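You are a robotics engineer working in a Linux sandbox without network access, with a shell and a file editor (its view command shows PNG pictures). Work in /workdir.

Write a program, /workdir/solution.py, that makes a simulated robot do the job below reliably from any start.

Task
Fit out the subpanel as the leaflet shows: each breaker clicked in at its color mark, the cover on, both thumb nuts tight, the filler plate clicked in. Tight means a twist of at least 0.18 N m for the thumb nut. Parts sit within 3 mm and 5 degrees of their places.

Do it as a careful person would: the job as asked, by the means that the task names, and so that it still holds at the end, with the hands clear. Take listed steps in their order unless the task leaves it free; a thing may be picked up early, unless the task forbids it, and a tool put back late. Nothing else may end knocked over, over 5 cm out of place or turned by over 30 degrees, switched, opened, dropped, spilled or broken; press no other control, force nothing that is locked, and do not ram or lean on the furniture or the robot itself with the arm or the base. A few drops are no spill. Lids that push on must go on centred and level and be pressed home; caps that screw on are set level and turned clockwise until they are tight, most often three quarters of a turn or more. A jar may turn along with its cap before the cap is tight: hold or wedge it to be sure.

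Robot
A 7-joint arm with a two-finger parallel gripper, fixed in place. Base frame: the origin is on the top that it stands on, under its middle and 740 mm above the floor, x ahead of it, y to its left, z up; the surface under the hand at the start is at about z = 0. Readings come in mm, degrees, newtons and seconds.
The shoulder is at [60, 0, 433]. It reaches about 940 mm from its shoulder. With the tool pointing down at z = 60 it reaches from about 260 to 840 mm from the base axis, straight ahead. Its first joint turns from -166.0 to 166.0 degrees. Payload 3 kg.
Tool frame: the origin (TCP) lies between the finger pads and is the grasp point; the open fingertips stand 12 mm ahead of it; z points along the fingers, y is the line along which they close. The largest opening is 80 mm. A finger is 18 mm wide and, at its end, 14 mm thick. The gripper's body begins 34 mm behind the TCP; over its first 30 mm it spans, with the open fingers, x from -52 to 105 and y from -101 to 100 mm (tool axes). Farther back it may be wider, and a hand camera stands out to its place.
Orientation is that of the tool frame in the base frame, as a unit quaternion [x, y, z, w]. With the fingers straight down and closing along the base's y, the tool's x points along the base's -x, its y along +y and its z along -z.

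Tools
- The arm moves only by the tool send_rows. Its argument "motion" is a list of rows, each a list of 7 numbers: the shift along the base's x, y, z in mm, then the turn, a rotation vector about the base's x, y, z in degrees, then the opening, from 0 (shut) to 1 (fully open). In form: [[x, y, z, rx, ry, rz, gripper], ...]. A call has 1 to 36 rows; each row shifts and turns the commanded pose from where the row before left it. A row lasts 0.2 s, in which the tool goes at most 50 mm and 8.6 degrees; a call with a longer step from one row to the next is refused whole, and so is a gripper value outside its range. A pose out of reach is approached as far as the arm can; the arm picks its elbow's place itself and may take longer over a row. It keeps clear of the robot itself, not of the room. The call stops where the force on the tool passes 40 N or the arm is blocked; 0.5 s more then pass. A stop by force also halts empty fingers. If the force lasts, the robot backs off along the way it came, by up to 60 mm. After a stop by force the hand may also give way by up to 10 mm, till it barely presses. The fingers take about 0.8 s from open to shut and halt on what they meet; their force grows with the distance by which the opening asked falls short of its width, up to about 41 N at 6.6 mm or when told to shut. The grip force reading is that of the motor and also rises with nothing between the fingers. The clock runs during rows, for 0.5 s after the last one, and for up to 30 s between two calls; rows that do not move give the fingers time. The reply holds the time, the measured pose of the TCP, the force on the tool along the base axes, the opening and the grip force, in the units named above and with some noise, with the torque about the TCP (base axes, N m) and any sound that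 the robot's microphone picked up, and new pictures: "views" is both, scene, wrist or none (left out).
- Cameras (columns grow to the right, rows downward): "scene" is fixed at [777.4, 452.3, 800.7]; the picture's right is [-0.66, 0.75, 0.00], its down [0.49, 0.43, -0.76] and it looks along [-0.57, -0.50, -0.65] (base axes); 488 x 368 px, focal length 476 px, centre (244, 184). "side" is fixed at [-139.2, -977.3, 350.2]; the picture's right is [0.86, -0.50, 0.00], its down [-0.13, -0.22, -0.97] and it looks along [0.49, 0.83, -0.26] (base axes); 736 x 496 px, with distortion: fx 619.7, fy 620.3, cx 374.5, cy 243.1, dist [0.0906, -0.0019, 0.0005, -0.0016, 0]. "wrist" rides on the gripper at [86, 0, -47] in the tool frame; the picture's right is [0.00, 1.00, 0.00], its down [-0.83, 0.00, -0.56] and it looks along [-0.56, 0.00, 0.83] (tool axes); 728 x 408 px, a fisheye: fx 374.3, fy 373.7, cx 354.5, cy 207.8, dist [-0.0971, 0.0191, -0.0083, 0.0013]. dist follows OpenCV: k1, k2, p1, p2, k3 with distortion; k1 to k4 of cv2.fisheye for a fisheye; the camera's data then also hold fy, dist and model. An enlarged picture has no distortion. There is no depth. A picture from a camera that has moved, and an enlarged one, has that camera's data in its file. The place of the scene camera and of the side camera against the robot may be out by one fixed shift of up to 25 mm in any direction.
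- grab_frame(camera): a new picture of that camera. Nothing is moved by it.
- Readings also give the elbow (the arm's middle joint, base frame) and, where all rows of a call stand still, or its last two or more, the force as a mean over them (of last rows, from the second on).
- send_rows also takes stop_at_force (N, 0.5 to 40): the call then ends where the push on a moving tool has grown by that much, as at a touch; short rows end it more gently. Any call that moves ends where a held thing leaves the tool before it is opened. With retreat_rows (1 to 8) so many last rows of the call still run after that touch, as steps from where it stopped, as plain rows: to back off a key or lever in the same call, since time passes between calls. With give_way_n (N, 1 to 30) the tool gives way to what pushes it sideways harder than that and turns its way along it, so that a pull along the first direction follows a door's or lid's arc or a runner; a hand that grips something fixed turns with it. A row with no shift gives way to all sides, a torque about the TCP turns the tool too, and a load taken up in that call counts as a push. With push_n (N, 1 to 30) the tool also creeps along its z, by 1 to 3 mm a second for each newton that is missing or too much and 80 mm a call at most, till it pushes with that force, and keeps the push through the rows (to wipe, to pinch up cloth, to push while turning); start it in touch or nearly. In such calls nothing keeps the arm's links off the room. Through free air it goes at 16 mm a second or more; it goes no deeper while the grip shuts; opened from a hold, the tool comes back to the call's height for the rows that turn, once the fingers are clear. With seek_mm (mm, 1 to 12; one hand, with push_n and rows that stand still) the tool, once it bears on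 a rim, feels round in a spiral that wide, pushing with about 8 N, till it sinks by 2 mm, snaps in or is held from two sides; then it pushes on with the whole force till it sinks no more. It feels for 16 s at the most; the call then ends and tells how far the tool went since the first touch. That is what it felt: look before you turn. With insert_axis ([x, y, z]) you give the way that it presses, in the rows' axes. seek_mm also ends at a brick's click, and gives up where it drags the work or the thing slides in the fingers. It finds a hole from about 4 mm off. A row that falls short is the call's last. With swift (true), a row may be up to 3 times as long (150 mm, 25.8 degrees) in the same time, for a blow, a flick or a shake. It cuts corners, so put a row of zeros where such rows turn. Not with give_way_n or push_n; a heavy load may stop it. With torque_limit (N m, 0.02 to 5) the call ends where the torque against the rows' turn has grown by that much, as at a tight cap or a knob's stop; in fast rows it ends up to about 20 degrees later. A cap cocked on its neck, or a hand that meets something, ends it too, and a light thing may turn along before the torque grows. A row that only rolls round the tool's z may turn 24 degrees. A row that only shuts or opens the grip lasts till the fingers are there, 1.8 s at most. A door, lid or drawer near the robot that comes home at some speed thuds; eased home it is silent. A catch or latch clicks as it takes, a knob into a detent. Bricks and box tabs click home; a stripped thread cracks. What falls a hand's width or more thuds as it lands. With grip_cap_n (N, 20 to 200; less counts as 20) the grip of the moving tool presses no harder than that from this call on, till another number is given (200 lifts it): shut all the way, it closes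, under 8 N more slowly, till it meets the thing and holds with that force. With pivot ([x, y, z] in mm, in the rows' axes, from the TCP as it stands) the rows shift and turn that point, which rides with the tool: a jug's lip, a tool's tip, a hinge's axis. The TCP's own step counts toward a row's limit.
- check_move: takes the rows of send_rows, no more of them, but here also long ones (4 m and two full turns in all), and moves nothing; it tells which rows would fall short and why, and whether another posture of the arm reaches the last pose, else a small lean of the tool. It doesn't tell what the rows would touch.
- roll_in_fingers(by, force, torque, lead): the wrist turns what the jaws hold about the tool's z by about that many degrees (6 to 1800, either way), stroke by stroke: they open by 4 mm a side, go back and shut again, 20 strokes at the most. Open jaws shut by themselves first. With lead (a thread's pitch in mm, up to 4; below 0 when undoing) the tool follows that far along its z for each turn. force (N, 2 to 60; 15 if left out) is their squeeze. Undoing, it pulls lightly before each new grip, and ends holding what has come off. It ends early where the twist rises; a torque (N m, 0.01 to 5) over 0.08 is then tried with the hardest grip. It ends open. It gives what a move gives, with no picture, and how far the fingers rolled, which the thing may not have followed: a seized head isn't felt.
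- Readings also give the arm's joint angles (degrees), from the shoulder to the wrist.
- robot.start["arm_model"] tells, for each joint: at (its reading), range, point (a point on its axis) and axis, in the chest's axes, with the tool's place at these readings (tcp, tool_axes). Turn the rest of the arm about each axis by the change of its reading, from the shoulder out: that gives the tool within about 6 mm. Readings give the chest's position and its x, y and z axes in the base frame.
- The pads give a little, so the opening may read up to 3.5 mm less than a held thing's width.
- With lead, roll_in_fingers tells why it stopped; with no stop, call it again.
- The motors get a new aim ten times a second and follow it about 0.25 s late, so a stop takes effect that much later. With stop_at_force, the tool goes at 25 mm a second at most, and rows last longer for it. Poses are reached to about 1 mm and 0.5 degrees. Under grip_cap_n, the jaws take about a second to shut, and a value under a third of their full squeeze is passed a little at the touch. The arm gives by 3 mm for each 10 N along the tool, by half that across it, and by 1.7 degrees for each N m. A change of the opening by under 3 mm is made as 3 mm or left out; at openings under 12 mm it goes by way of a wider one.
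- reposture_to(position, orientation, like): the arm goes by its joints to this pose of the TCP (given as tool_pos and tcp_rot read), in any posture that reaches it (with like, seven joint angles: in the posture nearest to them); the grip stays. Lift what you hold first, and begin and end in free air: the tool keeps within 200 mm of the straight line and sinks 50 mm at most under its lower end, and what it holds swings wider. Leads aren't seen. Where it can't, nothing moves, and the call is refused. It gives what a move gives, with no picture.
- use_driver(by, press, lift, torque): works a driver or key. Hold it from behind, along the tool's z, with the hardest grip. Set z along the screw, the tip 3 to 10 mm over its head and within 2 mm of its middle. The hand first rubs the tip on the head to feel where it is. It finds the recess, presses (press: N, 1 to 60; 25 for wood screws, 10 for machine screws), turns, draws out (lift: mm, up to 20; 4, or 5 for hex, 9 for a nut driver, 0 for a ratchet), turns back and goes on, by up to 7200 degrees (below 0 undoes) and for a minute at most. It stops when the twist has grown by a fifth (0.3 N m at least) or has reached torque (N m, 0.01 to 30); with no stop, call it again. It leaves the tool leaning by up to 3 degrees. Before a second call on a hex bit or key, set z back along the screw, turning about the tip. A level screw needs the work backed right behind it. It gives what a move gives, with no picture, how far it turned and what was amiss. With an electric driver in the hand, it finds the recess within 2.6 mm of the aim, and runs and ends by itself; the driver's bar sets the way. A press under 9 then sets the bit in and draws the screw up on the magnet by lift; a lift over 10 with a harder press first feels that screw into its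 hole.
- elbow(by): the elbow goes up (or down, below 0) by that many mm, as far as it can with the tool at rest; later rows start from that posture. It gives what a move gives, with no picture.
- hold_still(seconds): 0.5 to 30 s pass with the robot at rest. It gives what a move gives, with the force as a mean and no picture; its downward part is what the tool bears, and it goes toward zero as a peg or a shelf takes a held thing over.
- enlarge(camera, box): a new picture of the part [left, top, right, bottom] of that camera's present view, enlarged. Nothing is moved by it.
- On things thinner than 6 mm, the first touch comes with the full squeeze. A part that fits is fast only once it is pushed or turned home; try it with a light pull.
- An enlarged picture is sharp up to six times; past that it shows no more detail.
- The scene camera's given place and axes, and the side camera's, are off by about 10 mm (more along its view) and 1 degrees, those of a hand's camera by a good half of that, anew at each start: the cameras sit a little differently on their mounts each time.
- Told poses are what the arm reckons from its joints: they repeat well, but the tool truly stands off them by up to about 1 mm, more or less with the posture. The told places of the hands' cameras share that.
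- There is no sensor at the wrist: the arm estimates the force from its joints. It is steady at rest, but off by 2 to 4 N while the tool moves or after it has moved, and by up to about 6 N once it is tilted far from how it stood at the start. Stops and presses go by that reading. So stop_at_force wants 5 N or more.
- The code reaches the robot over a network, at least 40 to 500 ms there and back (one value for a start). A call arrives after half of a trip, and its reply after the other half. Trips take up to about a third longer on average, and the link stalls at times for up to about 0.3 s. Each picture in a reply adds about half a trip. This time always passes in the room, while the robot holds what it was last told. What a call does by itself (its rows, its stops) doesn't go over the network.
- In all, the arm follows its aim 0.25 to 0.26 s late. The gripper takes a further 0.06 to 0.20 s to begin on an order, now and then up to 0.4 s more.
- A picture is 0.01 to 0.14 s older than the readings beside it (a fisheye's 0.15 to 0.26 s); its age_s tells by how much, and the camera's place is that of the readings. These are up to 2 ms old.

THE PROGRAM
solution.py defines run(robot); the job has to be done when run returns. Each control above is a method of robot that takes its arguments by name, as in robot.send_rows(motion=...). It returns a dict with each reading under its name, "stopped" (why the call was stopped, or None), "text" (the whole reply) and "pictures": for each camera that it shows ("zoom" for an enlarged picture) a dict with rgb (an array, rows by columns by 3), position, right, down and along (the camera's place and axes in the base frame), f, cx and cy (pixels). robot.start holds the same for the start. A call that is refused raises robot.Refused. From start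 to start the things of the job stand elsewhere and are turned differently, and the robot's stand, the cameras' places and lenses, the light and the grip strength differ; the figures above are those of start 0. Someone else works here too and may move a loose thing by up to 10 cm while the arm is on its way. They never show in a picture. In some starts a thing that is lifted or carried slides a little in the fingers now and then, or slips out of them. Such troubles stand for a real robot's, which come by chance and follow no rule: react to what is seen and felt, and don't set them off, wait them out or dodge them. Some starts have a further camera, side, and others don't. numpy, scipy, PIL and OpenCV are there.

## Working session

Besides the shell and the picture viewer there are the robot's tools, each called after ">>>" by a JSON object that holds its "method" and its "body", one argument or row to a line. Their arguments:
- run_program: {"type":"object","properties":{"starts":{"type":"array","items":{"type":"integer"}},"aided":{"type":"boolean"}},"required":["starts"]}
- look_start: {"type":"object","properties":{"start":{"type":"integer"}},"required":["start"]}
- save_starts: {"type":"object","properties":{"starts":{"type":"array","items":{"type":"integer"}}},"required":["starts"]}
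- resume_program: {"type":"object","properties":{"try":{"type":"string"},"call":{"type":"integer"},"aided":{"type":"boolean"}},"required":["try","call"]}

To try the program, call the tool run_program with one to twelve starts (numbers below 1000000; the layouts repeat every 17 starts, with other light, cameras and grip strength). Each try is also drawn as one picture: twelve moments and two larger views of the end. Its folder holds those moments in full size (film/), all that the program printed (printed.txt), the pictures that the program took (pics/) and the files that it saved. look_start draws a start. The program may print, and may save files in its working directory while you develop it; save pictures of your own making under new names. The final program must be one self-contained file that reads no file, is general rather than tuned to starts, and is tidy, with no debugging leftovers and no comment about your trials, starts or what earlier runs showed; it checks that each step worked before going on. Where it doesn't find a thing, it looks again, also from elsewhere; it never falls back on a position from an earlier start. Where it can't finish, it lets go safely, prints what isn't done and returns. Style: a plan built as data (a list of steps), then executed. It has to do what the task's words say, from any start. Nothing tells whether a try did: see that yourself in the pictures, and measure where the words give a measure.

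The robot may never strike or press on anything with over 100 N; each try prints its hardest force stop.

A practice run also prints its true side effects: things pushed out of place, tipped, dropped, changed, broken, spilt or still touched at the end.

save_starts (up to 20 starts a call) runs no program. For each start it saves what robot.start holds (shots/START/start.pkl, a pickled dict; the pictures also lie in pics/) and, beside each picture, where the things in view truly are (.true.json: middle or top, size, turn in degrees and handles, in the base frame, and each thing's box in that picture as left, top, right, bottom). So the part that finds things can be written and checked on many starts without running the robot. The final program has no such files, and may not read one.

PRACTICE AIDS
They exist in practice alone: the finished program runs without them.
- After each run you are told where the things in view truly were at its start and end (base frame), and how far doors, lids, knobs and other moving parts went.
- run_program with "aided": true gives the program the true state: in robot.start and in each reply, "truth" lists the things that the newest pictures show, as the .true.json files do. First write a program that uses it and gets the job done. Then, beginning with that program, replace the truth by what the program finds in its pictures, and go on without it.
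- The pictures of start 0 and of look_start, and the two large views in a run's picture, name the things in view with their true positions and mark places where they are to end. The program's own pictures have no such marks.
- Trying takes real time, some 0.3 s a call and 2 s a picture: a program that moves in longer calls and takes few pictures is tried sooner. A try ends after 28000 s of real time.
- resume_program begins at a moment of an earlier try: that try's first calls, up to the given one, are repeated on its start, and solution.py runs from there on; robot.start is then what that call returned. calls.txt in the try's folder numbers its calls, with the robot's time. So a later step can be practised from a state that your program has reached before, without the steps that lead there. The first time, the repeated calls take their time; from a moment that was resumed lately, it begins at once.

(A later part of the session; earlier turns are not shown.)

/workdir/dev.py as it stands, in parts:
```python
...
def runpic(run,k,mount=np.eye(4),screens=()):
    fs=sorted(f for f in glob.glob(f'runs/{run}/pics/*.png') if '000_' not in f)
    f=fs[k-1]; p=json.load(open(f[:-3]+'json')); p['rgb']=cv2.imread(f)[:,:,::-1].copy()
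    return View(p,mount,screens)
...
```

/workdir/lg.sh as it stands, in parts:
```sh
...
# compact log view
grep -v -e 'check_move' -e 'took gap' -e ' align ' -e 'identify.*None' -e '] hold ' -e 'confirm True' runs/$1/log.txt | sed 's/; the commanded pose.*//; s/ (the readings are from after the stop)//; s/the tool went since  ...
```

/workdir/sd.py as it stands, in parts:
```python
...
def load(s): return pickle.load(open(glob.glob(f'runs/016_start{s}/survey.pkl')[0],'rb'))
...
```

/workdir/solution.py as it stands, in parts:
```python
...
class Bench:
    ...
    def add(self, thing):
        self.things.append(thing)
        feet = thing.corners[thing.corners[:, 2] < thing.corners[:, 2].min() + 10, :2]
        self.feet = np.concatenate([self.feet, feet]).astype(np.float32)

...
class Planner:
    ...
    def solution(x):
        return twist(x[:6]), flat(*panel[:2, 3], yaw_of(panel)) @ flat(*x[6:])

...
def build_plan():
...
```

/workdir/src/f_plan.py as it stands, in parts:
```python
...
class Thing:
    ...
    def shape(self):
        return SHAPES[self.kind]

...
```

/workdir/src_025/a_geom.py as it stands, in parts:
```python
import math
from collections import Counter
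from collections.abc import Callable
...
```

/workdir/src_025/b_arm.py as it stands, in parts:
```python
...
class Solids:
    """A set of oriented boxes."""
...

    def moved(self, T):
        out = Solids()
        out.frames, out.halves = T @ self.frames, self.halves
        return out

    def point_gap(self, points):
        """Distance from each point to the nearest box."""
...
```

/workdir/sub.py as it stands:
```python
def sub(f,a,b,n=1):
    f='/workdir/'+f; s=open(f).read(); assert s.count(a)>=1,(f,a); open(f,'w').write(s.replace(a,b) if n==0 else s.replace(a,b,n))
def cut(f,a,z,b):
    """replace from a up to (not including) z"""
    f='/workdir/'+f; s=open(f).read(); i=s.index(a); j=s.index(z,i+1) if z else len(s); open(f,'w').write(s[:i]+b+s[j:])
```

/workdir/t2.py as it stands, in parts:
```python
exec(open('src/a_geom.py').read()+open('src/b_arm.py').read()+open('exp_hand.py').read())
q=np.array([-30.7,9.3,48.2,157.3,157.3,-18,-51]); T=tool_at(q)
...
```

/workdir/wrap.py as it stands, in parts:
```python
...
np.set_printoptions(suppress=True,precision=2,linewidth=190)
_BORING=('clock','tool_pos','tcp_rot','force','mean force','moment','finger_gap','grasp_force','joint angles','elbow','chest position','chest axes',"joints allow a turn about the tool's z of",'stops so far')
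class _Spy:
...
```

```bash
cd /workdir && cat > ed6.py <<'E'
from sub import *
sub('src/a_geom.py','import math\n','''"""Fits out the subpanel: six breakers, the cover, two thumb nuts and the filler plate.

The wrist camera surveys the bench and measures each part again before it is taken. A part that lies on
its side is stood up on a bare spot first. The job itself is the list of steps that build_plan returns.
"""

import math
''')
sub('src/b_arm.py','''    def moved(self, T):
        out = Solids()
        out.frames, out.halves = T @ self.frames, self.halves
        return out

''','') if '.moved(' not in ''.join(open(f'src/{f}').read() for f in __import__('os').listdir('src') if f.endswith('.py')) else None
E
python3 ed6.py; ./mk.sh; cat > lint.py <<'E'
import ast,re,sys
s=open('solution.py').read(); t=ast.parse(s)
names=set()
for n in ast.walk(t):
    if isinstance(n,(ast.FunctionDef,ast.ClassDef)): names.add(n.name)
    if isinstance(n,ast.Name) and isinstance(n.ctx,ast.Store): names.add(n.id)
    if isinstance(n,ast.Attribute) and isinstance(n.ctx,ast.Store): names.add(n.attr)
    if isinstance(n,ast.alias): names.add(n.asname or n.name)
loads={n.id for n in ast.walk(t) if isinstance(n,ast.Name) and isinstance(n.ctx,ast.Load)}|{n.attr for n in ast.walk(t) if isinstance(n,ast.Attribute) and isinstance(n.ctx,ast.Load)}
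print('unused',sorted(names-loads))
for f in ast.walk(t):
    if isinstance(f,ast.FunctionDef):
        used={n.id for n in ast.walk(f) if isinstance(n,ast.Name) and isinstance(n.ctx,ast.Load)}
        un=[a.arg for a in f.args.args if a.arg not in used and a.arg!='self']+[n.id for n in ast.walk(f) if isinstance(n,ast.Name) and isinstance(n.ctx,ast.Store) and n.id not in used and n.id!='_']
        if un: print(f.name,un)
print(len(s.splitlines()),'lines; longest',max(map(len,s.splitlines())),'; over 120:',sum(len(l)>120 for l in s.splitlines()), 'open(' in s)
E
python3 lint.py; python3 -c "import solution; print([s.words for s in solution.build_plan()])"; python3 fake.py 99 3 14
```

```text
unused ['_', '__add__', '__init__']
fit_filler ['aside']
fit_cover ['aside']
fit_nut ['aside']
1854 lines; longest 132 ; over 120: 19 False
['the blue breaker at slot 1', 'the red breaker at slot 2', 'the green breaker at slot 3', 'the red breaker at slot 5', 'the blue breaker at slot 6', 'the yellow breaker at slot 7', 'pressing the breakers home', 'the cover', 'the left thumb nut', 'the right thumb nut', 'the filler plate', 'the last check of the breakers']
3 looks2 t44 v11 b:UF r:UF g:HUF r:F b:HUF y:UF c:F t:F t:F f:F t830 cpu17 
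14 looks1 t42 v10 b:UF r:UF g:FAIL r:HUF b:UF y:HUF g:DHUF c:F t:F t:UF f:F t905 cpu20 
```

>>> {"method": "run_program", "body": {
  "starts": [4012,4013,4014,4015,4016,4017,4018,4019,4020,4021,4022,4023]
}}

```text
start 4012: the program ran to its end; ended at 1917 s after 923 calls; force stops 14, the hardest at 40 N; side effects: none; picture: runs/030_start4012/film.png
truly, at the start (base frame, mm): subpanel cover middle [279.0, 275.0, 13.0], turned -91.0 degrees; fifteen-amp breaker middle [137.0, -273.0, 37.0], turned -75.0 degrees; twenty-amp breaker middle [247.0, -337.0, 12.0], turned -93.0 degrees; double breaker middle [411.0, -265.0, 37.0], turned -87.0 degrees; twenty-amp breaker middle [375.0, -375.0, 12.0], turned 164.0 degrees; fifteen-amp breaker middle [493.0, -396.0, 12.0], turned -10.0 degrees; ground fault breaker middle [183.0, -428.0, 37.0], turned -80.0 degrees; thumb nut middle [127.0, -514.0, 8.0], turned 18.0 degrees; thumb nut middle [377.0, -587.0, 8.0], turned 95.0 degrees; filler plate middle [233.0, -579.0, 13.0], turned 115.0 degrees
truly, at the end (base frame, mm): subpanel cover middle [311.0, -51.0, 105.0], turned -90.0 degrees; fifteen-amp breaker middle [280.0, 39.0, 77.0], turned -90.0 degrees; twenty-amp breaker middle [280.0, 13.0, 78.0], turned -91.0 degrees; double breaker middle [280.0, -25.0, 77.0], turned -90.0 degrees; twenty-amp breaker middle [280.0, -63.0, 78.0], turned -90.0 degrees; fifteen-amp breaker middle [280.0, -88.0, 77.0], turned -90.0 degrees; ground fault breaker middle [280.0, -114.0, 77.0], turned -90.0 degrees; thumb nut middle [372.0, 55.0, 103.0], turned -85.0 degrees; thumb nut middle [372.0, -155.0, 103.0], turned -1.0 degrees; filler plate middle [281.0, -139.0, 101.0], turned 90.0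 degrees; subpanel leaflet middle [572.0, -111.0, 133.0], turned -89.0 degrees
truly, parts that move: cordless heat gun trigger slides from 0 (shut) to 8 (open) mm: -0 at the start, -0 to -0 on the way, -0 at the end; auger drill chuck turns from 0 (shut) to 360 (open) degrees: 0 at the start, 0 to 0 on the way, 0 at the end
the red breaker at slot 2: the arm did not get there: out of reach
the green breaker at slot 3: the arm did not get there: stopped in row 11: the held thing left the tool; the commanded pose is now the measured one
the green breaker at slot 3: the arm did not get there: stopped in row 11: the held thing left the tool; the commanded pose is now the measured one
the yellow breaker at slot 7: the arm did not get there: stopped in row 10: the held thing left the tool; the commanded pose is now the measured one
the yellow breaker at slot 7: it does not click in
the yellow breaker at slot 7: it does not click in
the yellow breaker at slot 7: it does not click in
The subpanel is fitted out.

start 4013: the program ran to its end; ended at 1006 s after 618 calls; force stops 1, the hardest at 40 N; side effects: none; picture: runs/030_start4013/film.png
truly, at the start (base frame, mm): subpanel cover middle [318.0, 210.0, 13.0], turned -110.0 degrees; fifteen-amp breaker middle [135.0, -310.0, 12.0], turned 42.0 degrees; twenty-amp breaker middle [217.0, -433.0, 12.0], turned -45.0 degrees; double breaker middle [365.0, -408.0, 37.0], turned -74.0 degrees; twenty-amp breaker middle [328.0, -502.0, 38.0], turned -86.0 degrees; fifteen-amp breaker middle [445.0, -521.0, 12.0], turned 120.0 degrees; ground fault breaker middle [209.0, -580.0, 12.0], turned -105.0 degrees; thumb nut middle [183.0, -699.0, 8.0], turned -165.0 degrees; thumb nut middle [320.0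, -706.0, 8.0], turned -166.0 degrees; filler plate middle [485.0, -641.0, 13.0], turned 49.0 degrees; subpanel leaflet middle [550.0, -202.0, 133.0], turned -90.0 degrees; cordless heat gun trigger middle [885.0, -124.0, 302.0], slid to -0.0 (shut 0.0, open 8.0); cordless heat gun middle [874.0, -106.0, 286.0], turned 120.0 degrees
truly, at the end (base frame, mm): subpanel cover middle [310.0, -150.0, 105.0], turned -90.0 degrees; fifteen-amp breaker middle [280.0, -61.0, 77.0], turned -90.0 degrees; twenty-amp breaker middle [280.0, -163.0, 78.0], turned -89.0 degrees; double breaker middle [280.0, -125.0, 77.0], turned -90.0 degrees; twenty-amp breaker middle [280.0, -87.0, 78.0], turned -89.0 degrees; fifteen-amp breaker middle [280.0, -188.0, 77.0], turned -90.0 degrees; ground fault breaker middle [280.0, -214.0, 77.0], turned -90.0 degrees; thumb nut middle [372.0, -45.0, 103.0], turned 91.0 degrees; thumb nut middle [372.0, -255.0, 103.0], turned 84.0 degrees; filler plate middle [280.0, -239.0, 101.0], turned 90.0 degrees; subpanel leaflet middle [550.0, -202.0, 133.0], turned -90.0 degrees
truly, parts that move: cordless heat gun trigger slides from 0 (shut) to 8 (open) mm: -0 at the start, -0 to -0 on the way, -0 at the end; auger drill chuck turns from 0 (shut) to 360 (open) degrees: 0 at the start, 0 to 0 on the way, 0 at the end
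the green breaker at slot 3: the arm did not get there: stopped in row 7: the held thing left the tool; the commanded pose is now the measured one
The subpanel is fitted out.

start 4014: the program ran to its end; ended at 1413 s after 728 calls; force stops 4, the hardest at 40 N; side effects: none; picture: runs/030_start4014/film.png
truly, at the start (base frame, mm): subpanel cover middle [271.0, 45.0, 13.0], turned -92.0 degrees; fifteen-amp breaker middle [261.0, -518.0, 12.0], turned -61.0 degrees; twenty-amp breaker middle [142.0, -547.0, 38.0], turned -65.0 degrees; double breaker middle [395.0, -497.0, 25.0], turned 166.0 degrees; twenty-amp breaker middle [400.0, -591.0, 12.0], turned 122.0 degrees; fifteen-amp breaker middle [421.0, -693.0, 12.0], turned 111.0 degrees; ground fault breaker middle [257.0, -663.0, 12.0], turned 28.0 degrees; thumb nut middle [179.0, -720.0, 8.0], turned 160.0 degrees; thumb nut middle [353.0, -773.0, 8.0], turned 3.0 degrees; filler plate middle [498.0, -720.0, 13.0], turned 169.0 degrees; subpanel leaflet middle [584.0, -327.0, 133.0], turned -93.0 degrees
truly, at the end (base frame, mm): subpanel cover middle [310.0, -301.0, 105.0], turned -90.0 degrees; fifteen-amp breaker middle [280.0, -338.0, 77.0], turned -90.0 degrees; twenty-amp breaker middle [280.0, -236.0, 78.0], turned -90.0 degrees; double breaker middle [280.0, -275.0, 77.0], turned -90.0 degrees; twenty-amp breaker middle [280.0, -313.0, 78.0], turned -90.0 degrees; fifteen-amp breaker middle [280.0, -211.0, 77.0], turned -90.0 degrees; ground fault breaker middle [280.0, -363.0, 77.0], turned -90.0 degrees; thumb nut middle [372.0, -195.0, 103.0], turned 65.0 degrees; thumb nut middle [372.0, -405.0, 103.0], turned -174.0 degrees; filler plate middle [280.0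, -389.0, 101.0], turned 90.0 degrees; subpanel leaflet middle [584.0, -327.0, 133.0], turned -93.0 degrees
truly, parts that move: cordless heat gun trigger slides from 0 (shut) to 8 (open) mm: -0 at the start, -0 to -0 on the way, -0 at the end
the red breaker at slot 5: the arm did not get there: stopped in row 5: the held thing left the tool; the commanded pose is now the measured one
the red breaker at slot 5: it does not click in
The subpanel is fitted out.

start 4015: the program ran to its end; ended at 1205 s after 606 calls; force stops 0; side effects: none; picture: runs/030_start4015/film.png
truly, at the start (base frame, mm): subpanel cover middle [289.0, 187.0, 13.0], turned -120.0 degrees; fifteen-amp breaker middle [175.0, -340.0, 12.0], turned 118.0 degrees; twenty-amp breaker middle [228.0, -498.0, 12.0], turned -116.0 degrees; double breaker middle [336.0, -364.0, 25.0], turned 56.0 degrees; twenty-amp breaker middle [369.0, -495.0, 38.0], turned -118.0 degrees; fifteen-amp breaker middle [472.0, -460.0, 37.0], turned -96.0 degrees; ground fault breaker middle [86.0, -526.0, 12.0], turned -54.0 degrees; thumb nut middle [119.0, -624.0, 8.0], turned 94.0 degrees; thumb nut middle [395.0, -686.0, 8.0], turned 152.0 degrees; filler plate middle [485.0, -535.0, 13.0], turned 92.0 degrees
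truly, at the end (base frame, mm): subpanel cover middle [310.0, -151.0, 105.0], turned -90.0 degrees; fifteen-amp breaker middle [280.0, -188.0, 77.0], turned -90.0 degrees; twenty-amp breaker middle [280.0, -163.0, 78.0], turned -90.0 degrees; double breaker middle [280.0, -125.0, 77.0], turned -90.0 degrees; twenty-amp breaker middle [280.0, -87.0, 78.0], turned -90.0 degrees; fifteen-amp breaker middle [280.0, -61.0, 77.0], turned -91.0 degrees; ground fault breaker middle [280.0, -214.0, 77.0], turned -90.0 degrees; thumb nut middle [372.0, -45.0, 103.0], turned -11.0 degrees; thumb nut middle [372.0, -255.0, 103.0], turned 37.0 degrees; filler plate middle [280.0, -240.0, 101.0], turned 90.0 degrees; subpanel leaflet middle [593.0, -154.0, 133.0], turned -94.0 degrees
truly, parts that move: cordless heat gun trigger slides from 0 (shut) to 8 (open) mm: -0 at the start, -0 to -0 on the way, -0 at the end; auger drill chuck turns from 0 (shut) to 360 (open) degrees: 0 at the start, 0 to 0 on the way, 0 at the end
The subpanel is fitted out.

start 4016: the program ran to its end; ended at 1368 s after 767 calls; force stops 0; side effects: none; picture: runs/030_start4016/film.png
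truly, at the start (base frame, mm): subpanel cover middle [235.0, 509.0, 13.0], turned -77.0 degrees; fifteen-amp breaker middle [199.0, -81.0, 12.0], turned -159.0 degrees; twenty-amp breaker middle [320.0, -131.0, 12.0], turned 102.0 degrees; double breaker middle [442.0, -59.0, 25.0], turned -51.0 degrees; twenty-amp breaker middle [490.0, -173.0, 12.0], turned -105.0 degrees; fifteen-amp breaker middle [350.0, -257.0, 12.0], turned -130.0 degrees; ground fault breaker middle [239.0, -247.0, 12.0], turned 120.0 degrees; thumb nut middle [120.0, -251.0, 8.0], turned 161.0 degrees; thumb nut middle [215.0, -380.0, 8.0], turned 157.0 degrees; filler plate middle [430.0, -274.0, 13.0], turned 179.0 degrees; subpanel leaflet middle [608.0, 147.0, 133.0], turned -91.0 degrees; cordless heat gun trigger middle [885.0, 176.0, 302.0], slid to -0.0 (shut 0.0, open 8.0); cordless heat gun middle [874.0, 195.0, 286.0], turned 120.0 degrees
truly, at the end (base frame, mm): subpanel cover middle [310.0, 150.0, 105.0], turned -90.0 degrees; fifteen-amp breaker middle [280.0, 112.0, 77.0], turned -90.0 degrees; twenty-amp breaker middle [280.0, 137.0, 78.0], turned -91.0 degrees; double breaker middle [280.0, 175.0, 77.0], turned -90.0 degrees; twenty-amp breaker middle [280.0, 214.0, 78.0], turned -90.0 degrees; fifteen-amp breaker middle [280.0, 239.0, 77.0], turned -90.0 degrees; ground fault breaker middle [280.0, 87.0, 77.0], turned -90.0 degrees; thumb nut middle [372.0, 45.0, 103.0], turned 23.0 degrees; thumb nut middle [372.0, 255.0, 103.0], turned 56.0 degrees; filler plate middle [280.0, 61.0, 101.0], turned -90.0 degrees; subpanel leaflet middle [608.0, 147.0, 133.0], turned -91.0 degrees
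truly, parts that move: cordless heat gun trigger slides from 0 (shut) to 8 (open) mm: -0 at the start, -0 to -0 on the way, -0 at the end; auger drill chuck turns from 0 (shut) to 360 (open) degrees: 0 at the start, 0 to 0 on the way, 0 at the end
the blue breaker at slot 1: the arm did not get there: stopped in row 1: the force on the tool changed by as much as was asked; the commanded pose now lies on the row's line, as far along as the tool got
the red breaker at slot 5: the arm did not get there: stopped in row 29: the held thing left the tool; the commanded pose is now the measured one
the blue breaker at slot 6: something is in the way on the bench
the yellow breaker at slot 7: the arm did not get there: stopped in row 9: the held thing left the tool; the commanded pose is now the measured one
the right thumb nut: the arm did not get there: stopped in row 11: the held thing left the tool; the commanded pose is now the measured one
The subpanel is fitted out.

start 4017: the program ran to its end; ended at 1435 s after 895 calls; force stops 1, the hardest at 40 N; side effects: none; picture: runs/030_start4017/film.png
truly, at the start (base frame, mm): subpanel cover middle [7.0, 339.0, 13.0], turned -15.0 degrees; fifteen-amp breaker middle [521.0, 117.0, 12.0], turned 90.0 degrees; twenty-amp breaker middle [617.0, 155.0, 38.0], turned -1.0 degrees; double breaker middle [549.0, 335.0, 25.0], turned -98.0 degrees; twenty-amp breaker middle [665.0, 335.0, 38.0], turned -19.0 degrees; fifteen-amp breaker middle [737.0, 512.0, 12.0], turned 125.0 degrees; ground fault breaker middle [713.0, 171.0, 12.0], turned -97.0 degrees; thumb nut middle [864.0, 205.0, 8.0], turned 165.0 degrees; thumb nut middle [796.0, 279.0, 8.0], turned 23.0 degrees; filler plate middle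 [771.0, 356.0, 13.0], turned 140.0 degrees; subpanel leaflet middle [296.0, 608.0, 133.0], turned -1.0 degrees
truly, at the end (base frame, mm): subpanel cover middle [351.0, 311.0, 105.0], turned 0.0 degrees; fifteen-amp breaker middle [261.0, 280.0, 77.0], turned 1.0 degrees; twenty-amp breaker middle [287.0, 280.0, 78.0], turned 0.0 degrees; double breaker middle [325.0, 280.0, 77.0], turned 0.0 degrees; twenty-amp breaker middle [363.0, 280.0, 78.0], turned 0.0 degrees; fifteen-amp breaker middle [388.0, 280.0, 77.0], turned 0.0 degrees; ground fault breaker middle [413.0, 280.0, 77.0], turned 0.0 degrees; thumb nut middle [455.0, 372.0, 103.0], turned 139.0 degrees; thumb nut middle [245.0, 372.0, 103.0], turned 4.0 degrees; filler plate middle [440.0, 281.0, 101.0], turned 180.0 degrees; subpanel leaflet middle [296.0, 608.0, 133.0], turned -1.0 degrees
the blue breaker at slot 1: the arm did not get there: stopped in row 4: the held thing left the tool; the commanded pose is now the measured one
the blue breaker at slot 1: the arm did not get there: stopped in row 2: the force on the tool changed by as much as was asked; the commanded pose now lies on the row's line, as far along as the tool got
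the green breaker at slot 3: the arm did not get there: stopped in row 4: the held thing left the tool; the commanded pose is now the measured one
the green breaker at slot 3: something is in the way on the bench
the green breaker at slot 3: the arm did not get there: stopped in row 16: the held thing left the tool; the commanded pose is now the measured one
the yellow breaker at slot 7: the arm did not get there: stopped in row 1: the held thing left the tool; the commanded pose is now the measured one
the filler plate: the arm did not get there: stopped in row 15: the held thing left the tool; the commanded pose is now the measured one
Not done: tightening a thumb nut, which is on its thread but never withstood the twist

start 4018: the program ran to its end; ended at 3919 s after 2064 calls; force stops 47, the hardest at 47 N; side effects: none; picture: runs/030_start4018/film.png
truly, at the start (base frame, mm): subpanel cover middle [243.0, 105.0, 13.0], turned -89.0 degrees; fifteen-amp breaker middle [125.0, -424.0, 12.0], turned 76.0 degrees; twenty-amp breaker middle [248.0, -552.0, 38.0], turned -89.0 degrees; double breaker middle [357.0, -470.0, 25.0], turned 53.0 degrees; twenty-amp breaker middle [351.0, -567.0, 38.0], turned -79.0 degrees; fifteen-amp breaker middle [467.0, -592.0, 12.0], turned 89.0 degrees; ground fault breaker middle [112.0, -551.0, 37.0], turned -58.0 degrees; thumb nut middle [217.0, -597.0, 8.0], turned -164.0 degrees; thumb nut middle [362.0, -623.0, 8.0], turned 133.0 degrees; filler plate middle [393.0, -765.0, 13.0], turned -77.0 degrees
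truly, at the end (base frame, mm): subpanel cover middle [243.0, 105.0, 13.0], turned -89.0 degrees; fifteen-amp breaker middle [196.0, -470.0, 37.0], turned 112.0 degrees; twenty-amp breaker middle [280.0, -187.0, 78.0], turned -90.0 degrees; double breaker middle [280.0, -225.0, 77.0], turned -90.0 degrees; twenty-amp breaker middle [277.0, -268.0, 82.0], turned -90.0 degrees; fifteen-amp breaker middle [280.0, -161.0, 77.0], turned -90.0 degrees; ground fault breaker middle [280.0, -314.0, 77.0], turned -90.0 degrees; thumb nut middle [217.0, -597.0, 8.0], turned -164.0 degrees; thumb nut middle [362.0, -623.0, 8.0], turned 133.0 degrees; filler plate middle [393.0, -765.0, 13.0], turned -77.0 degrees; subpanel leaflet middle [554.0, -268.0, 133.0], turned -85.0 degrees
truly, parts that move: cordless heat gun trigger slides from 0 (shut) to 8 (open) mm: -0 at the start, -0 to -0 on the way, -0 at the end; auger drill chuck turns from 0 (shut) to 360 (open) degrees: 0 at the start, 0 to 0 on the way, 0 at the end
on the tool changed by as much as was asked; the commanded pose now lies on the row's line, as far along as the tool got
the blue breaker at slot 6: the arm did not get there: stopped in row 4: the held thing left the tool; the commanded pose is now the measured one
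the blue breaker at slot 6: the arm did not get there: stopped in row 1: the force on the tool changed by as much as was asked; the commanded pose now lies on the row's line, as far along as the tool got
the blue breaker at slot 6: the arm did not get there: stopped in row 1: the force on the tool changed by as much as was asked; the commanded pose now lies on the row's line, as far along as the tool got
the blue breaker at slot 6: the arm did not get there: stopped in row 1: the force on the tool changed by as much as was asked; the commanded pose now lies on the row's line, as far along as the tool got
the blue breaker at slot 6: the arm did not get there: stopped in row 1: the force on the tool changed by as much as was asked; the commanded pose now lies on the row's line, as far along as the tool got
the blue breaker at slot 6: the arm did not get there: stopped in row 1: the force on the tool changed by as much as was asked; the commanded pose now lies on the row's line, as far along as the tool got
the blue breaker at slot 6: the arm did not get there: stopped in row 1: the force on the tool changed by as much as was asked; the commanded pose now lies on the row's line, as far along as the tool got
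the blue breaker at slot 6: the arm did not get there: stopped in row 1: the force on the tool passed its limit at 40 N (the readings are from after the stop); the commanded pose is now the measured one
the blue breaker at slot 6: the arm did not get there: stopped in row 1: the force on the tool changed by as much as was asked; the commanded pose now lies on the row's line, as far along as the tool got
the blue breaker at slot 6: the arm did not get there: stopped in row 1: the force on the tool changed by as much as was asked; the commanded pose now lies on the row's line, as far along as the tool got
the blue breaker at slot 6: the arm did not get there: stopped in row 1: the force on the tool changed by as much as was asked; the commanded pose now lies on the row's line, as far along as the tool got
Not done: the red breaker at slot 5; the blue breaker at slot 6; pressing the breakers home; the cover; the left thumb nut; the right thumb nut; the filler plate; the last check of the breakers

start 4019: the program ran to its end; ended at 1888 s after 1191 calls; force stops 1, the hardest at 53 N; side effects: none; picture: runs/030_start4019/film.png
truly, at the start (base frame, mm): subpanel cover middle [257.0, 203.0, 13.0], turned -76.0 degrees; fifteen-amp breaker middle [69.0, -326.0, 12.0], turned -44.0 degrees; twenty-amp breaker middle [120.0, -462.0, 12.0], turned 82.0 degrees; double breaker middle [373.0, -390.0, 25.0], turned 49.0 degrees; twenty-amp breaker middle [252.0, -475.0, 38.0], turned -98.0 degrees; fifteen-amp breaker middle [442.0, -506.0, 12.0], turned 110.0 degrees; ground fault breaker middle [265.0, -352.0, 12.0], turned 47.0 degrees; thumb nut middle [107.0, -553.0, 8.0], turned -147.0 degrees; thumb nut middle [212.0, -537.0, 8.0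], turned 104.0 degrees; filler plate middle [343.0, -491.0, 13.0], turned -156.0 degrees
truly, at the end (base frame, mm): subpanel cover middle [310.0, -149.0, 105.0], turned -90.0 degrees; fifteen-amp breaker middle [280.0, -61.0, 77.0], turned -91.0 degrees; twenty-amp breaker middle [280.0, -163.0, 78.0], turned -91.0 degrees; double breaker middle [280.0, -125.0, 77.0], turned -91.0 degrees; twenty-amp breaker middle [280.0, -87.0, 78.0], turned -91.0 degrees; fifteen-amp breaker middle [280.0, -188.0, 77.0], turned -91.0 degrees; ground fault breaker middle [280.0, -214.0, 77.0], turned -90.0 degrees; thumb nut middle [351.0, -240.0, 103.0], turned -18.0 degrees; thumb nut middle [372.0, -45.0, 103.0], turned 1.0 degrees; filler plate middle [343.0, -491.0, 13.0], turned -156.0 degrees; louver leaflet middle [470.0, 651.0, 133.0], turned 180.0 degrees
truly, parts that move: cordless heat gun trigger slides from 0 (shut) to 8 (open) mm: -0 at the start, -0 to -0 on the way, -0 at the end; auger drill chuck turns from 0 (shut) to 360 (open) degrees: 0 at the start, 0 to 0 on the way, 0 at the end
the blue breaker at slot 6: the fingers did not close on it
the right thumb nut: it slipped out of the fingers
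Not done: the right thumb nut; the filler plate; the last check of the breakers

start 4020: the program ran to its end; ended at 974 s after 584 calls; force stops 0; side effects: none; picture: runs/030_start4020/film.png
truly, at the start (base frame, mm): subpanel cover middle [279.0, 216.0, 13.0], turned -119.0 degrees; fifteen-amp breaker middle [112.0, -300.0, 12.0], turned -118.0 degrees; twenty-amp breaker middle [139.0, -419.0, 12.0], turned -73.0 degrees; double breaker middle [405.0, -362.0, 25.0], turned -109.0 degrees; twenty-amp breaker middle [353.0, -506.0, 12.0], turned 105.0 degrees; fifteen-amp breaker middle [498.0, -567.0, 12.0], turned -86.0 degrees; ground fault breaker middle [183.0, -551.0, 12.0], turned -92.0 degrees; thumb nut middle [194.0, -681.0, 8.0], turned 88.0 degrees; thumb nut middle [299.0, -593.0, 8.0], turned -81.0 degrees; filler plate middle [394.0, -689.0, 13.0], turned 54.0 degrees
truly, at the end (base frame, mm): subpanel cover middle [310.0, -150.0, 105.0], turned -90.0 degrees; fifteen-amp breaker middle [280.0, -61.0, 77.0], turned -90.0 degrees; twenty-amp breaker middle [280.0, -87.0, 78.0], turned -90.0 degrees; double breaker middle [280.0, -125.0, 77.0], turned -90.0 degrees; twenty-amp breaker middle [280.0, -163.0, 78.0], turned -90.0 degrees; fifteen-amp breaker middle [280.0, -188.0, 77.0], turned -90.0 degrees; ground fault breaker middle [280.0, -214.0, 77.0], turned -90.0 degrees; thumb nut middle [372.0, -255.0, 103.0], turned -17.0 degrees; thumb nut middle [372.0, -45.0, 103.0], turned -177.0 degrees; filler plate middle [280.0, -239.0, 101.0], turned 90.0 degrees; subpanel leaflet middle [594.0, -93.0, 133.0], turned -93.0 degrees
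truly, parts that move: cordless heat gun trigger slides from 0 (shut) to 8 (open) mm: -0 at the start, -0 to -0 on the way, -0 at the end; auger drill chuck turns from 0 (shut) to 360 (open) degrees: 0 at the start, 0 to 0 on the way, 0 at the end
The subpanel is fitted out.

start 4021: the program ran to its end; ended at 1178 s after 650 calls; force stops 1, the hardest at 40 N; side effects: none; picture: runs/030_start4021/film.png
truly, at the start (base frame, mm): subpanel cover middle [247.0, 59.0, 13.0], turned -84.0 degrees; fifteen-amp breaker middle [55.0, -369.0, 12.0], turned -175.0 degrees; twenty-amp breaker middle [157.0, -551.0, 12.0], turned -19.0 degrees; double breaker middle [273.0, -523.0, 37.0], turned -62.0 degrees; twenty-amp breaker middle [448.0, -620.0, 38.0], turned -91.0 degrees; fifteen-amp breaker middle [263.0, -717.0, 12.0], turned -46.0 degrees; ground fault breaker middle [8.0, -562.0, 12.0], turned 127.0 degrees; thumb nut middle [167.0, -732.0, 8.0], turned 86.0 degrees; thumb nut middle [101.0, -795.0, 8.0], turned 116.0 degrees; filler plate middle [364.0, -613.0, 13.0], turned -100.0 degrees
truly, at the end (base frame, mm): subpanel cover middle [310.0, -300.0, 105.0], turned -90.0 degrees; fifteen-amp breaker middle [280.0, -211.0, 77.0], turned -90.0 degrees; twenty-amp breaker middle [280.0, -313.0, 78.0], turned -91.0 degrees; double breaker middle [280.0, -275.0, 77.0], turned -90.0 degrees; twenty-amp breaker middle [280.0, -237.0, 78.0], turned -90.0 degrees; fifteen-amp breaker middle [280.0, -338.0, 77.0], turned -90.0 degrees; ground fault breaker middle [280.0, -364.0, 77.0], turned -90.0 degrees; thumb nut middle [372.0, -195.0, 103.0], turned -19.0 degrees; thumb nut middle [372.0, -405.0, 103.0], turned -10.0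 degrees; filler plate middle [281.0, -389.0, 101.0], turned -90.0 degrees; subpanel leaflet middle [572.0, -245.0, 133.0], turned -91.0 degrees
truly, parts that move: cordless heat gun trigger slides from 0 (shut) to 8 (open) mm: -0 at the start, -0 to -0 on the way, -0 at the end
the blue breaker at slot 1: the arm did not get there: stopped in row 9: the held thing left the tool; the commanded pose is now the measured one
the red breaker at slot 5: the arm did not get there: stopped in row 6: the held thing left the tool; the commanded pose is now the measured one
the blue breaker at slot 6: something is in the way on the bench
the yellow breaker at slot 7: something is in the way on the bench
The subpanel is fitted out.

start 4022: the program ran to its end; ended at 1040 s after 607 calls; force stops 0; side effects: none; picture: runs/030_start4022/film.png
truly, at the start (base frame, mm): subpanel cover middle [226.0, 315.0, 13.0], turned -99.0 degrees; fifteen-amp breaker middle [213.0, -256.0, 37.0], turned -97.0 degrees; twenty-amp breaker middle [83.0, -283.0, 12.0], turned 112.0 degrees; double breaker middle [328.0, -253.0, 37.0], turned -67.0 degrees; twenty-amp breaker middle [482.0, -312.0, 12.0], turned -154.0 degrees; fifteen-amp breaker middle [315.0, -449.0, 37.0], turned -86.0 degrees; ground fault breaker middle [150.0, -420.0, 37.0], turned -73.0 degrees; thumb nut middle [240.0, -508.0, 8.0], turned 126.0 degrees; thumb nut middle [291.0, -551.0, 8.0], turned 64.0 degrees; filler plate middle [481.0, -504.0, 13.0], turned -7.0 degrees
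truly, at the end (base frame, mm): subpanel cover middle [310.0, -50.0, 105.0], turned -90.0 degrees; fifteen-amp breaker middle [280.0, 39.0, 77.0], turned -90.0 degrees; twenty-amp breaker middle [280.0, 13.0, 78.0], turned -90.0 degrees; double breaker middle [280.0, -25.0, 77.0], turned -90.0 degrees; twenty-amp breaker middle [280.0, -63.0, 78.0], turned -90.0 degrees; fifteen-amp breaker middle [280.0, -88.0, 77.0], turned -90.0 degrees; ground fault breaker middle [280.0, -114.0, 77.0], turned -90.0 degrees; thumb nut middle [372.0, 55.0, 103.0], turned 32.0 degrees; thumb nut middle [372.0, -155.0, 103.0], turned -35.0 degrees; filler plate middle [280.0, -139.0, 101.0], turned -89.0 degrees; subpanel leaflet middle [561.0, 4.0, 133.0], turned -81.0 degrees
truly, parts that move: cordless heat gun trigger slides from 0 (shut) to 8 (open) mm: -0 at the start, -0 to -0 on the way, -0 at the end; auger drill chuck turns from 0 (shut) to 360 (open) degrees: 0 at the start, 0 to 0 on the way, 0 at the end
the red breaker at slot 2: the arm did not get there: stopped in row 23: the held thing left the tool; the commanded pose is now the measured one
the green breaker at slot 3: the arm did not get there: stopped in row 1: the held thing left the tool; the commanded pose is now the measured one
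the red breaker at slot 5: the arm did not get there: stopped in row 1: the held thing left the tool; the commanded pose is now the measured one
The subpanel is fitted out.

start 4023: the program ran to its end; ended at 905 s after 568 calls; force stops 0; side effects: none; picture: runs/030_start4023/film.png
truly, at the start (base frame, mm): subpanel cover middle [-7.0, 314.0, 13.0], turned -13.0 degrees; fifteen-amp breaker middle [425.0, 103.0, 12.0], turned 11.0 degrees; twenty-amp breaker middle [667.0, 254.0, 12.0], turned -49.0 degrees; double breaker middle [593.0, 368.0, 25.0], turned -30.0 degrees; twenty-amp breaker middle [688.0, 381.0, 38.0], turned -8.0 degrees; fifteen-amp breaker middle [769.0, 394.0, 12.0], turned -160.0 degrees; ground fault breaker middle [618.0, 91.0, 12.0], turned -15.0 degrees; thumb nut middle [649.0, -37.0, 8.0], turned 148.0 degrees; thumb nut middle [781.0, 300.0, 8.0], turned 33.0 degrees; filler plate middle [795.0, 192.0, 13.0], turned -143.0 degrees; subpanel leaflet middle [330.0, 601.0, 133.0], turned -3.0 degrees
truly, at the end (base frame, mm): subpanel cover middle [351.0, 310.0, 105.0], turned 0.0 degrees; fifteen-amp breaker middle [261.0, 280.0, 77.0], turned 0.0 degrees; twenty-amp breaker middle [363.0, 280.0, 78.0], turned 0.0 degrees; double breaker middle [325.0, 280.0, 77.0], turned 0.0 degrees; twenty-amp breaker middle [286.0, 280.0, 78.0], turned 0.0 degrees; fifteen-amp breaker middle [388.0, 280.0, 77.0], turned 1.0 degrees; ground fault breaker middle [413.0, 280.0, 77.0], turned 0.0 degrees; thumb nut middle [245.0, 372.0, 103.0], turned 135.0 degrees; thumb nut middle [455.0, 372.0, 103.0], turned 15.0 degrees; filler plate middle [440.0, 280.0, 101.0], turned -180.0 degrees; subpanel leaflet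 middle [330.0, 601.0, 133.0], turned -3.0 degrees
The subpanel is fitted out.
```

```bash
cd /workdir; sed 's/; the commanded pose.*//; s/stopped in row [0-9]*: //; s/the arm did not get there: //' runs/030_start4018/printed.txt | uniq -c | cut -c1-150 | head -30; ls runs/030_start4018/pics | grep -c png; head -5 runs/030_start4018/calls.txt; ls runs/030_start4018
```

```text
      1 the blue breaker at slot 1: the held thing left the tool
      1 the red breaker at slot 5: the held thing left the tool
      1 the blue breaker at slot 6: the held thing left the tool
      1 the blue breaker at slot 6: the force on the tool passed its limit at 40 N (the readings are from after the stop)
      6 the blue breaker at slot 6: it does not click in
     14 the blue breaker at slot 6: the force on the tool changed by as much as was asked
      1 the blue breaker at slot 6: the held thing left the tool
      8 the blue breaker at slot 6: the force on the tool changed by as much as was asked
      1 the blue breaker at slot 6: the held thing left the tool
      6 the blue breaker at slot 6: the force on the tool changed by as much as was asked
      1 the blue breaker at slot 6: the force on the tool passed its limit at 40 N (the readings are from after the stop)
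      3 the blue breaker at slot 6: the force on the tool changed by as much as was asked
      1 Not done: the red breaker at slot 5; the blue breaker at slot 6; pressing the breakers home; the cover; the left thumb nut; the right thumb nu
492
1 1.6 s send_rows
2 3.0 s send_rows
3 6.1 s reposture_to
4 6.9 s send_rows
5 7.0 s grab_frame
calls.txt
film
film.png
pics
printed.txt
solution.py
```

View /workdir/runs/030_start4018/film.png

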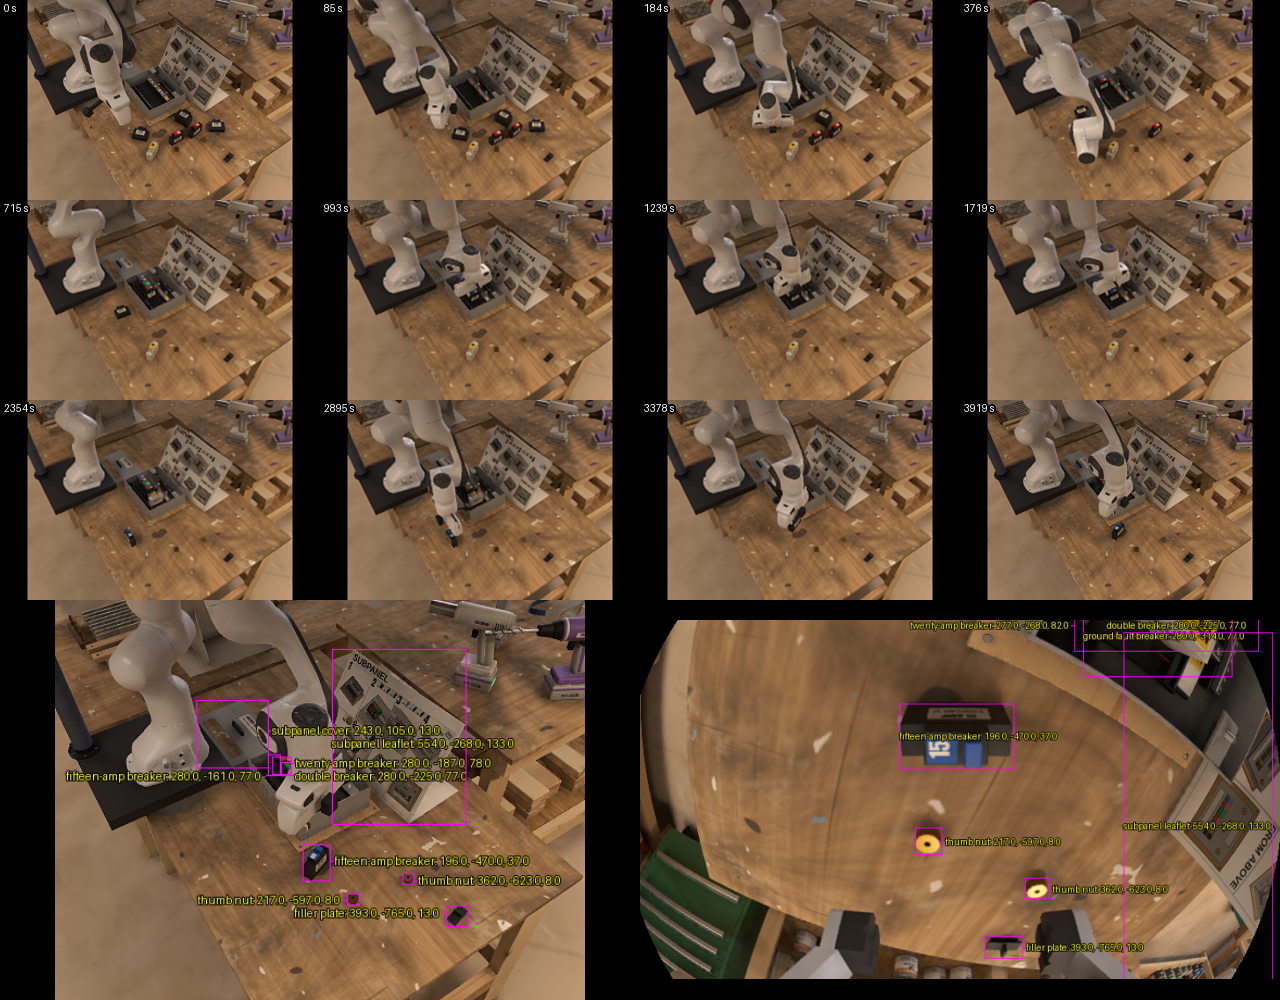

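```bash
cd /workdir && cat mont.py; cat > pics.py <<'E'
"""pics.py run [first last [cols [width]]]: list or show a run's pictures with the tool's place"""
exec(open('dev.py').read())
run=sys.argv[1]
fs=sorted((f for f in glob.glob(f'runs/{run}/pics/*.png') if '/000_' not in f),key=lambda f:int(f.split('/')[-1].split('_')[0]))
calls=[l.split() for l in open(f'runs/{run}/calls.txt')]
pc=[c for c in calls if c[3] in('grab_frame','enlarge')]
info=[]; full=None
for k,(f,c) in enumerate(zip(fs,pc),1):
    p=json.load(open(f[:-3]+'json')); info.append((k,c[0],c[1],f,np.round(p['position']).astype(int).tolist()))
if len(sys.argv)==2:
    print(' | '.join(f'{k}:#{n} {float(t):.0f}s {"W" if "wrist" in f else ""}{p}' for k,n,t,f,p in info))
else:
    ks=[int(x) for x in sys.argv[2].split(',')] if ',' in sys.argv[2] else range(*map(int,sys.argv[2].split(':')))
    cols,w=int(sys.argv[3]),int(sys.argv[4]); ims=[]
    for k in ks:
        _,n,t,f,p=info[k-1]; im=cv2.imread(f); im=(255*(im/255.)**.7).astype(np.uint8); s=w/max(im.shape[:2]); im=cv2.resize(im,None,fx=s,fy=s,interpolation=cv2.INTER_AREA)
        o=np.zeros((w,w,3),np.uint8); o[:im.shape[0],:im.shape[1]]=im[:w,:w]; cv2.putText(o,f'{k} #{n} {float(t):.0f}s',(3,14),0,.5,(0,255,255),1); ims.append(o)
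    ims+=[ims[0]*0]*(-len(ims)%cols)
    cv2.imwrite('pics.png',np.vstack([np.hstack(ims[i:i+cols]) for i in range(0,len(ims),cols)]))
E
python3 pics.py 030_start4012 | tr '|' '\n' | tail -52 | tr '\n' '|'
```

```text
import sys, cv2, numpy as np
def mont(files, out, cols=3, w=None):
    ims=[cv2.imread(f) if isinstance(f,str) else f for f in files]
    if w: ims=[cv2.resize(i,(w,int(i.shape[0]*w/i.shape[1])),interpolation=cv2.INTER_AREA if i.shape[1]>w else cv2.INTER_CUBIC) for i in ims]
    H=max(i.shape[0] for i in ims);W=max(i.shape[1] for i in ims)
    rows=(len(ims)+cols-1)//cols
    M=np.zeros((rows*H,cols*W,3),np.uint8)
    for k,i in enumerate(ims):
        M[(k//cols)*H:(k//cols)*H+i.shape[0],(k%cols)*W:(k%cols)*W+i.shape[1]]=i
    cv2.imwrite(out,M)
if __name__=='__main__':
    mont(sys.argv[4:],sys.argv[1],int(sys.argv[2]),int(sys.argv[3]) or None)
 48:#312 546s [144, -300, 246] | 49:#323 564s [261, -300, 182] | 50:#332 577s [281, 10, 216] | 51:#350 610s [608, -499, 147] | 52:#359 627s [192, -299, 251] | 53:#370 645s [262, -299, 182] | 54:#379 659s [280, -186, 217] | 55:#395 690s [173, -343, 182] | 56:#399 696s W[202, -479, 600] | 57:#400 698s [202, -479, 600] | 58:#404 707s [222, -633, 162] | 59:#420 735s W[191, -483, 600] | 60:#421 736s [191, -483, 600] | 61:#425 745s [192, -333, 138] | 62:#434 759s [175, -328, 237] | 63:#444 776s [89, -325, 182] | 64:#453 790s [280, -213, 216] | 65:#461 830s [281, -200, 165] | 66:#468 852s [282, -201, 163] | 67:#475 890s [282, -202, 162] | 68:#482 918s [282, -199, 165] | 69:#489 956s [281, -201, 162] | 70:#496 978s [280, -203, 160] | 71:#507 995s [90, -323, 182] | 72:#516 1009s [280, -212, 216] | 73:#524 1049s [282, -200, 167] | 74:#531 1072s [281, -200, 162] | 75:#538 1110s [281, -202, 161] | 76:#545 1149s [281, -199, 162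] | 77:#552 1187s [282, -200, 162] | 78:#559 1209s [282, -200, 160] | 79:#570 1226s [86, -324, 183] | 80:#579 1240s [279, -213, 216] | 81:#587 1280s [281, -199, 166] | 82:#594 1318s [282, -203, 161] | 83:#601 1356s [282, -203, 161] | 84:#608 1373s [281, -201, 163] | 85:#615 1411s [284, -202, 160] | 86:#622 1425s [280, -201, 162] | 87:#633 1449s [255, -321, 182] | 88:#637 1456s W[175, -342, 560] | 89:#638 1457s [175, -341, 560] | 90:#642 1465s [254, -320, 183] | 91:#651 1479s [279, -212, 217] | 92:#667 1516s [308, 361, 182] | 93:#676 1531s [337, 37, 194] | 94:#688 1548s [130, -600, 182] | 95:#697 1565s [287, 55, 180] | 96:#798 1717s [380, -672, 182] | 97:#807 1733s [286, -154, 179] | 98:#901 1878s [198, -501, 182] | 99:#910 1894s [280, -53, 200]|
```

```bash
cd /workdir && python3 pics.py 030_start4012 63,64,65,66,68,70,71,72,73,75,78,79,80,81,84,86,87,89,90,91 5 280
```

```text
(no output)
```

View /workdir/pics.png

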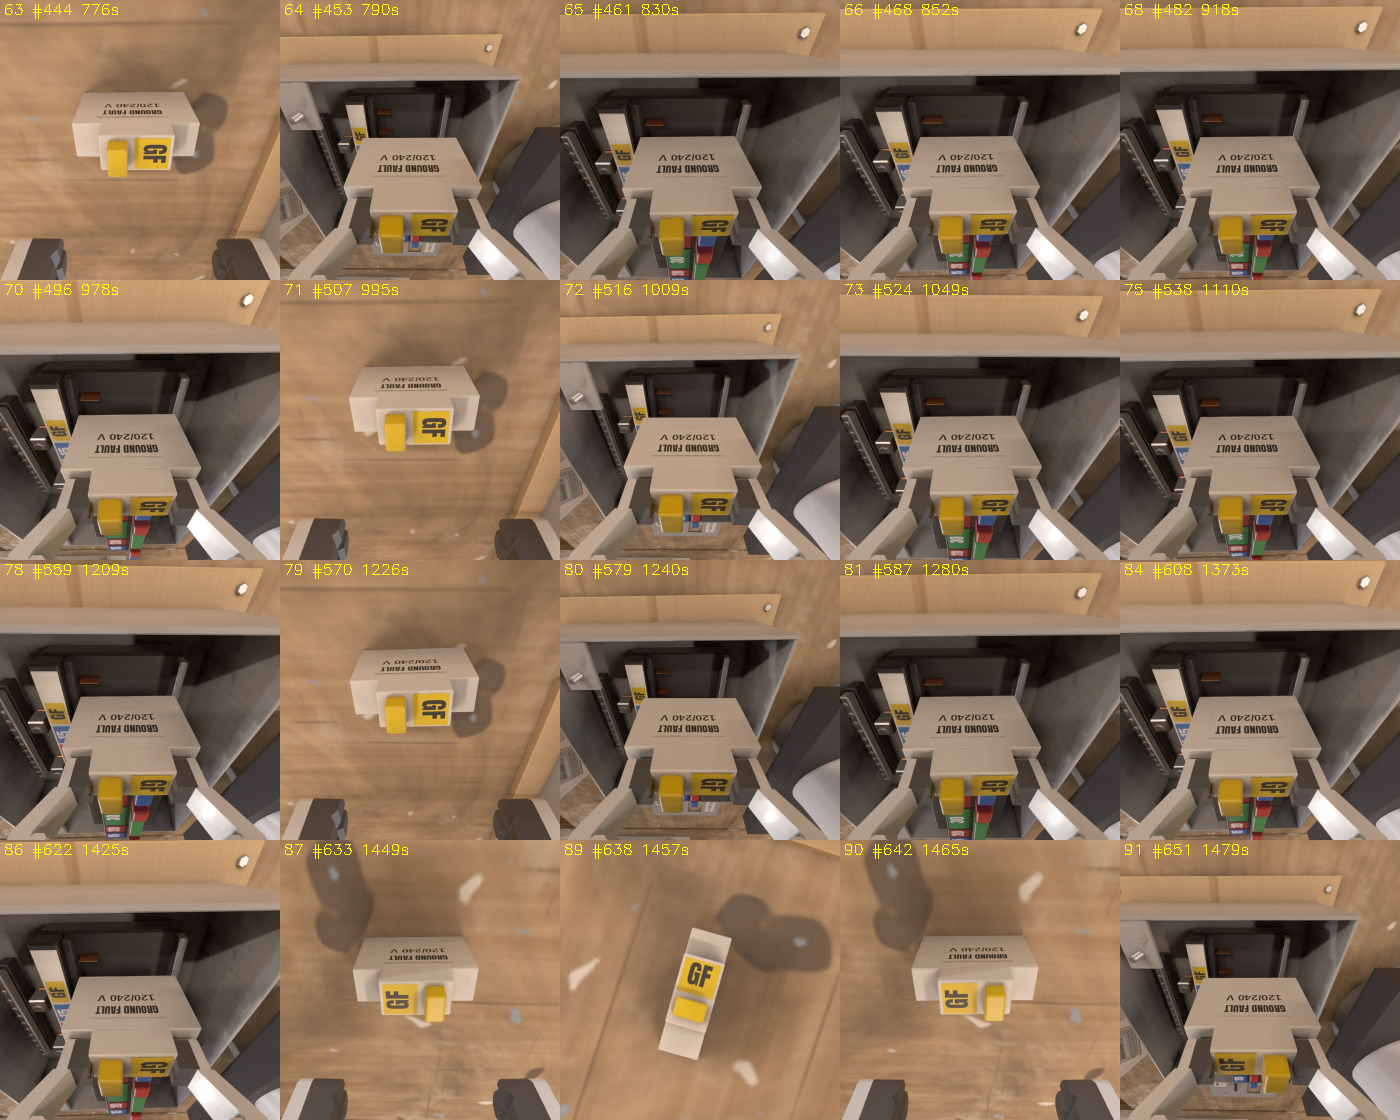

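```bash
cd /workdir && python3 pics.py 030_start4021 | tr '|' '\n' | tail -n +38 | tr '\n' '|'
```

```text
 38:#194 337s [110, -357, 561] | 39:#198 345s [157, -257, 182] | 40:#207 358s [281, -242, 216] | 41:#215 375s [280, -228, 167] | 42:#222 388s [280, -229, 167] | 43:#229 402s [280, -229, 167] | 44:#236 433s [280, -233, 177] | 45:#250 469s [282, -828, 182] | 46:#259 486s [-35, -401, 149] | 47:#270 511s W[211, -540, 560] | 48:#271 512s [211, -540, 560] | 49:#272 514s [211, -540, 560] | 50:#273 517s [211, -540, 560] | 51:#274 519s [211, -540, 560] | 52:#277 523s W[18, -559, 560] | 53:#278 525s [18, -559, 560] | 54:#282 533s [-62, -394, 147] | 55:#291 550s [76, -417, 250] | 56:#302 569s [75, -486, 182] | 57:#305 572s [75, -474, 183] | 58:#314 586s [279, -438, 216] | 59:#329 609s [-3, -410, 147] | 60:#338 626s [37, -484, 250] | 61:#351 651s [-1, -412, 146] | 62:#354 655s [12, -423, 147] | 63:#363 672s [36, -483, 251] | 64:#372 688s [-24, -518, 182] | 65:#381 703s [278, -464, 216] | 66:#396 728s [267, 145, 182] | 67:#405 745s [338, -215, 194] | 68:#418 780s [92, -777, 183] | 69:#427 799s [330, -122, 180] | 70:#516 949s [70, -847, 200] | 71:#525 966s [13, -539, 169] | 72:#535 981s [7, -549, 183] | 73:#544 997s [297, -362, 178] | 74:#629 1143s [348, -700, 182] | 75:#638 1159s [278, -475, 200]|
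```

```bash
cd /workdir && python3 pics.py 030_start4021 39,40,41,44,54,55,56,57,59,60,61,62,63,64,65 5 280; sed -n '207,246p' runs/030_start4021/calls.txt | awk '{printf "%s:%s ",$1,$2}'
```

```text
207:358.2 208:360.9 209:361.9 210:363.0 211:363.9 212:367.4 213:373.1 214:374.4 215:374.6 216:375.7 217:376.8 218:377.7 219:380.6 220:386.5 221:387.9 222:388.1 223:389.2 224:390.3 225:391.1 226:394.3 227:400.4 228:401.9 229:402.0 230:403.1 231:404.2 232:405.1 233:424.3 234:431.3 235:432.8 236:433.0 237:434.0 238:435.1 239:436.0 240:451.6 241:452.8 242:455.3 243:456.4 244:457.5 245:458.6 246:460.2 
```

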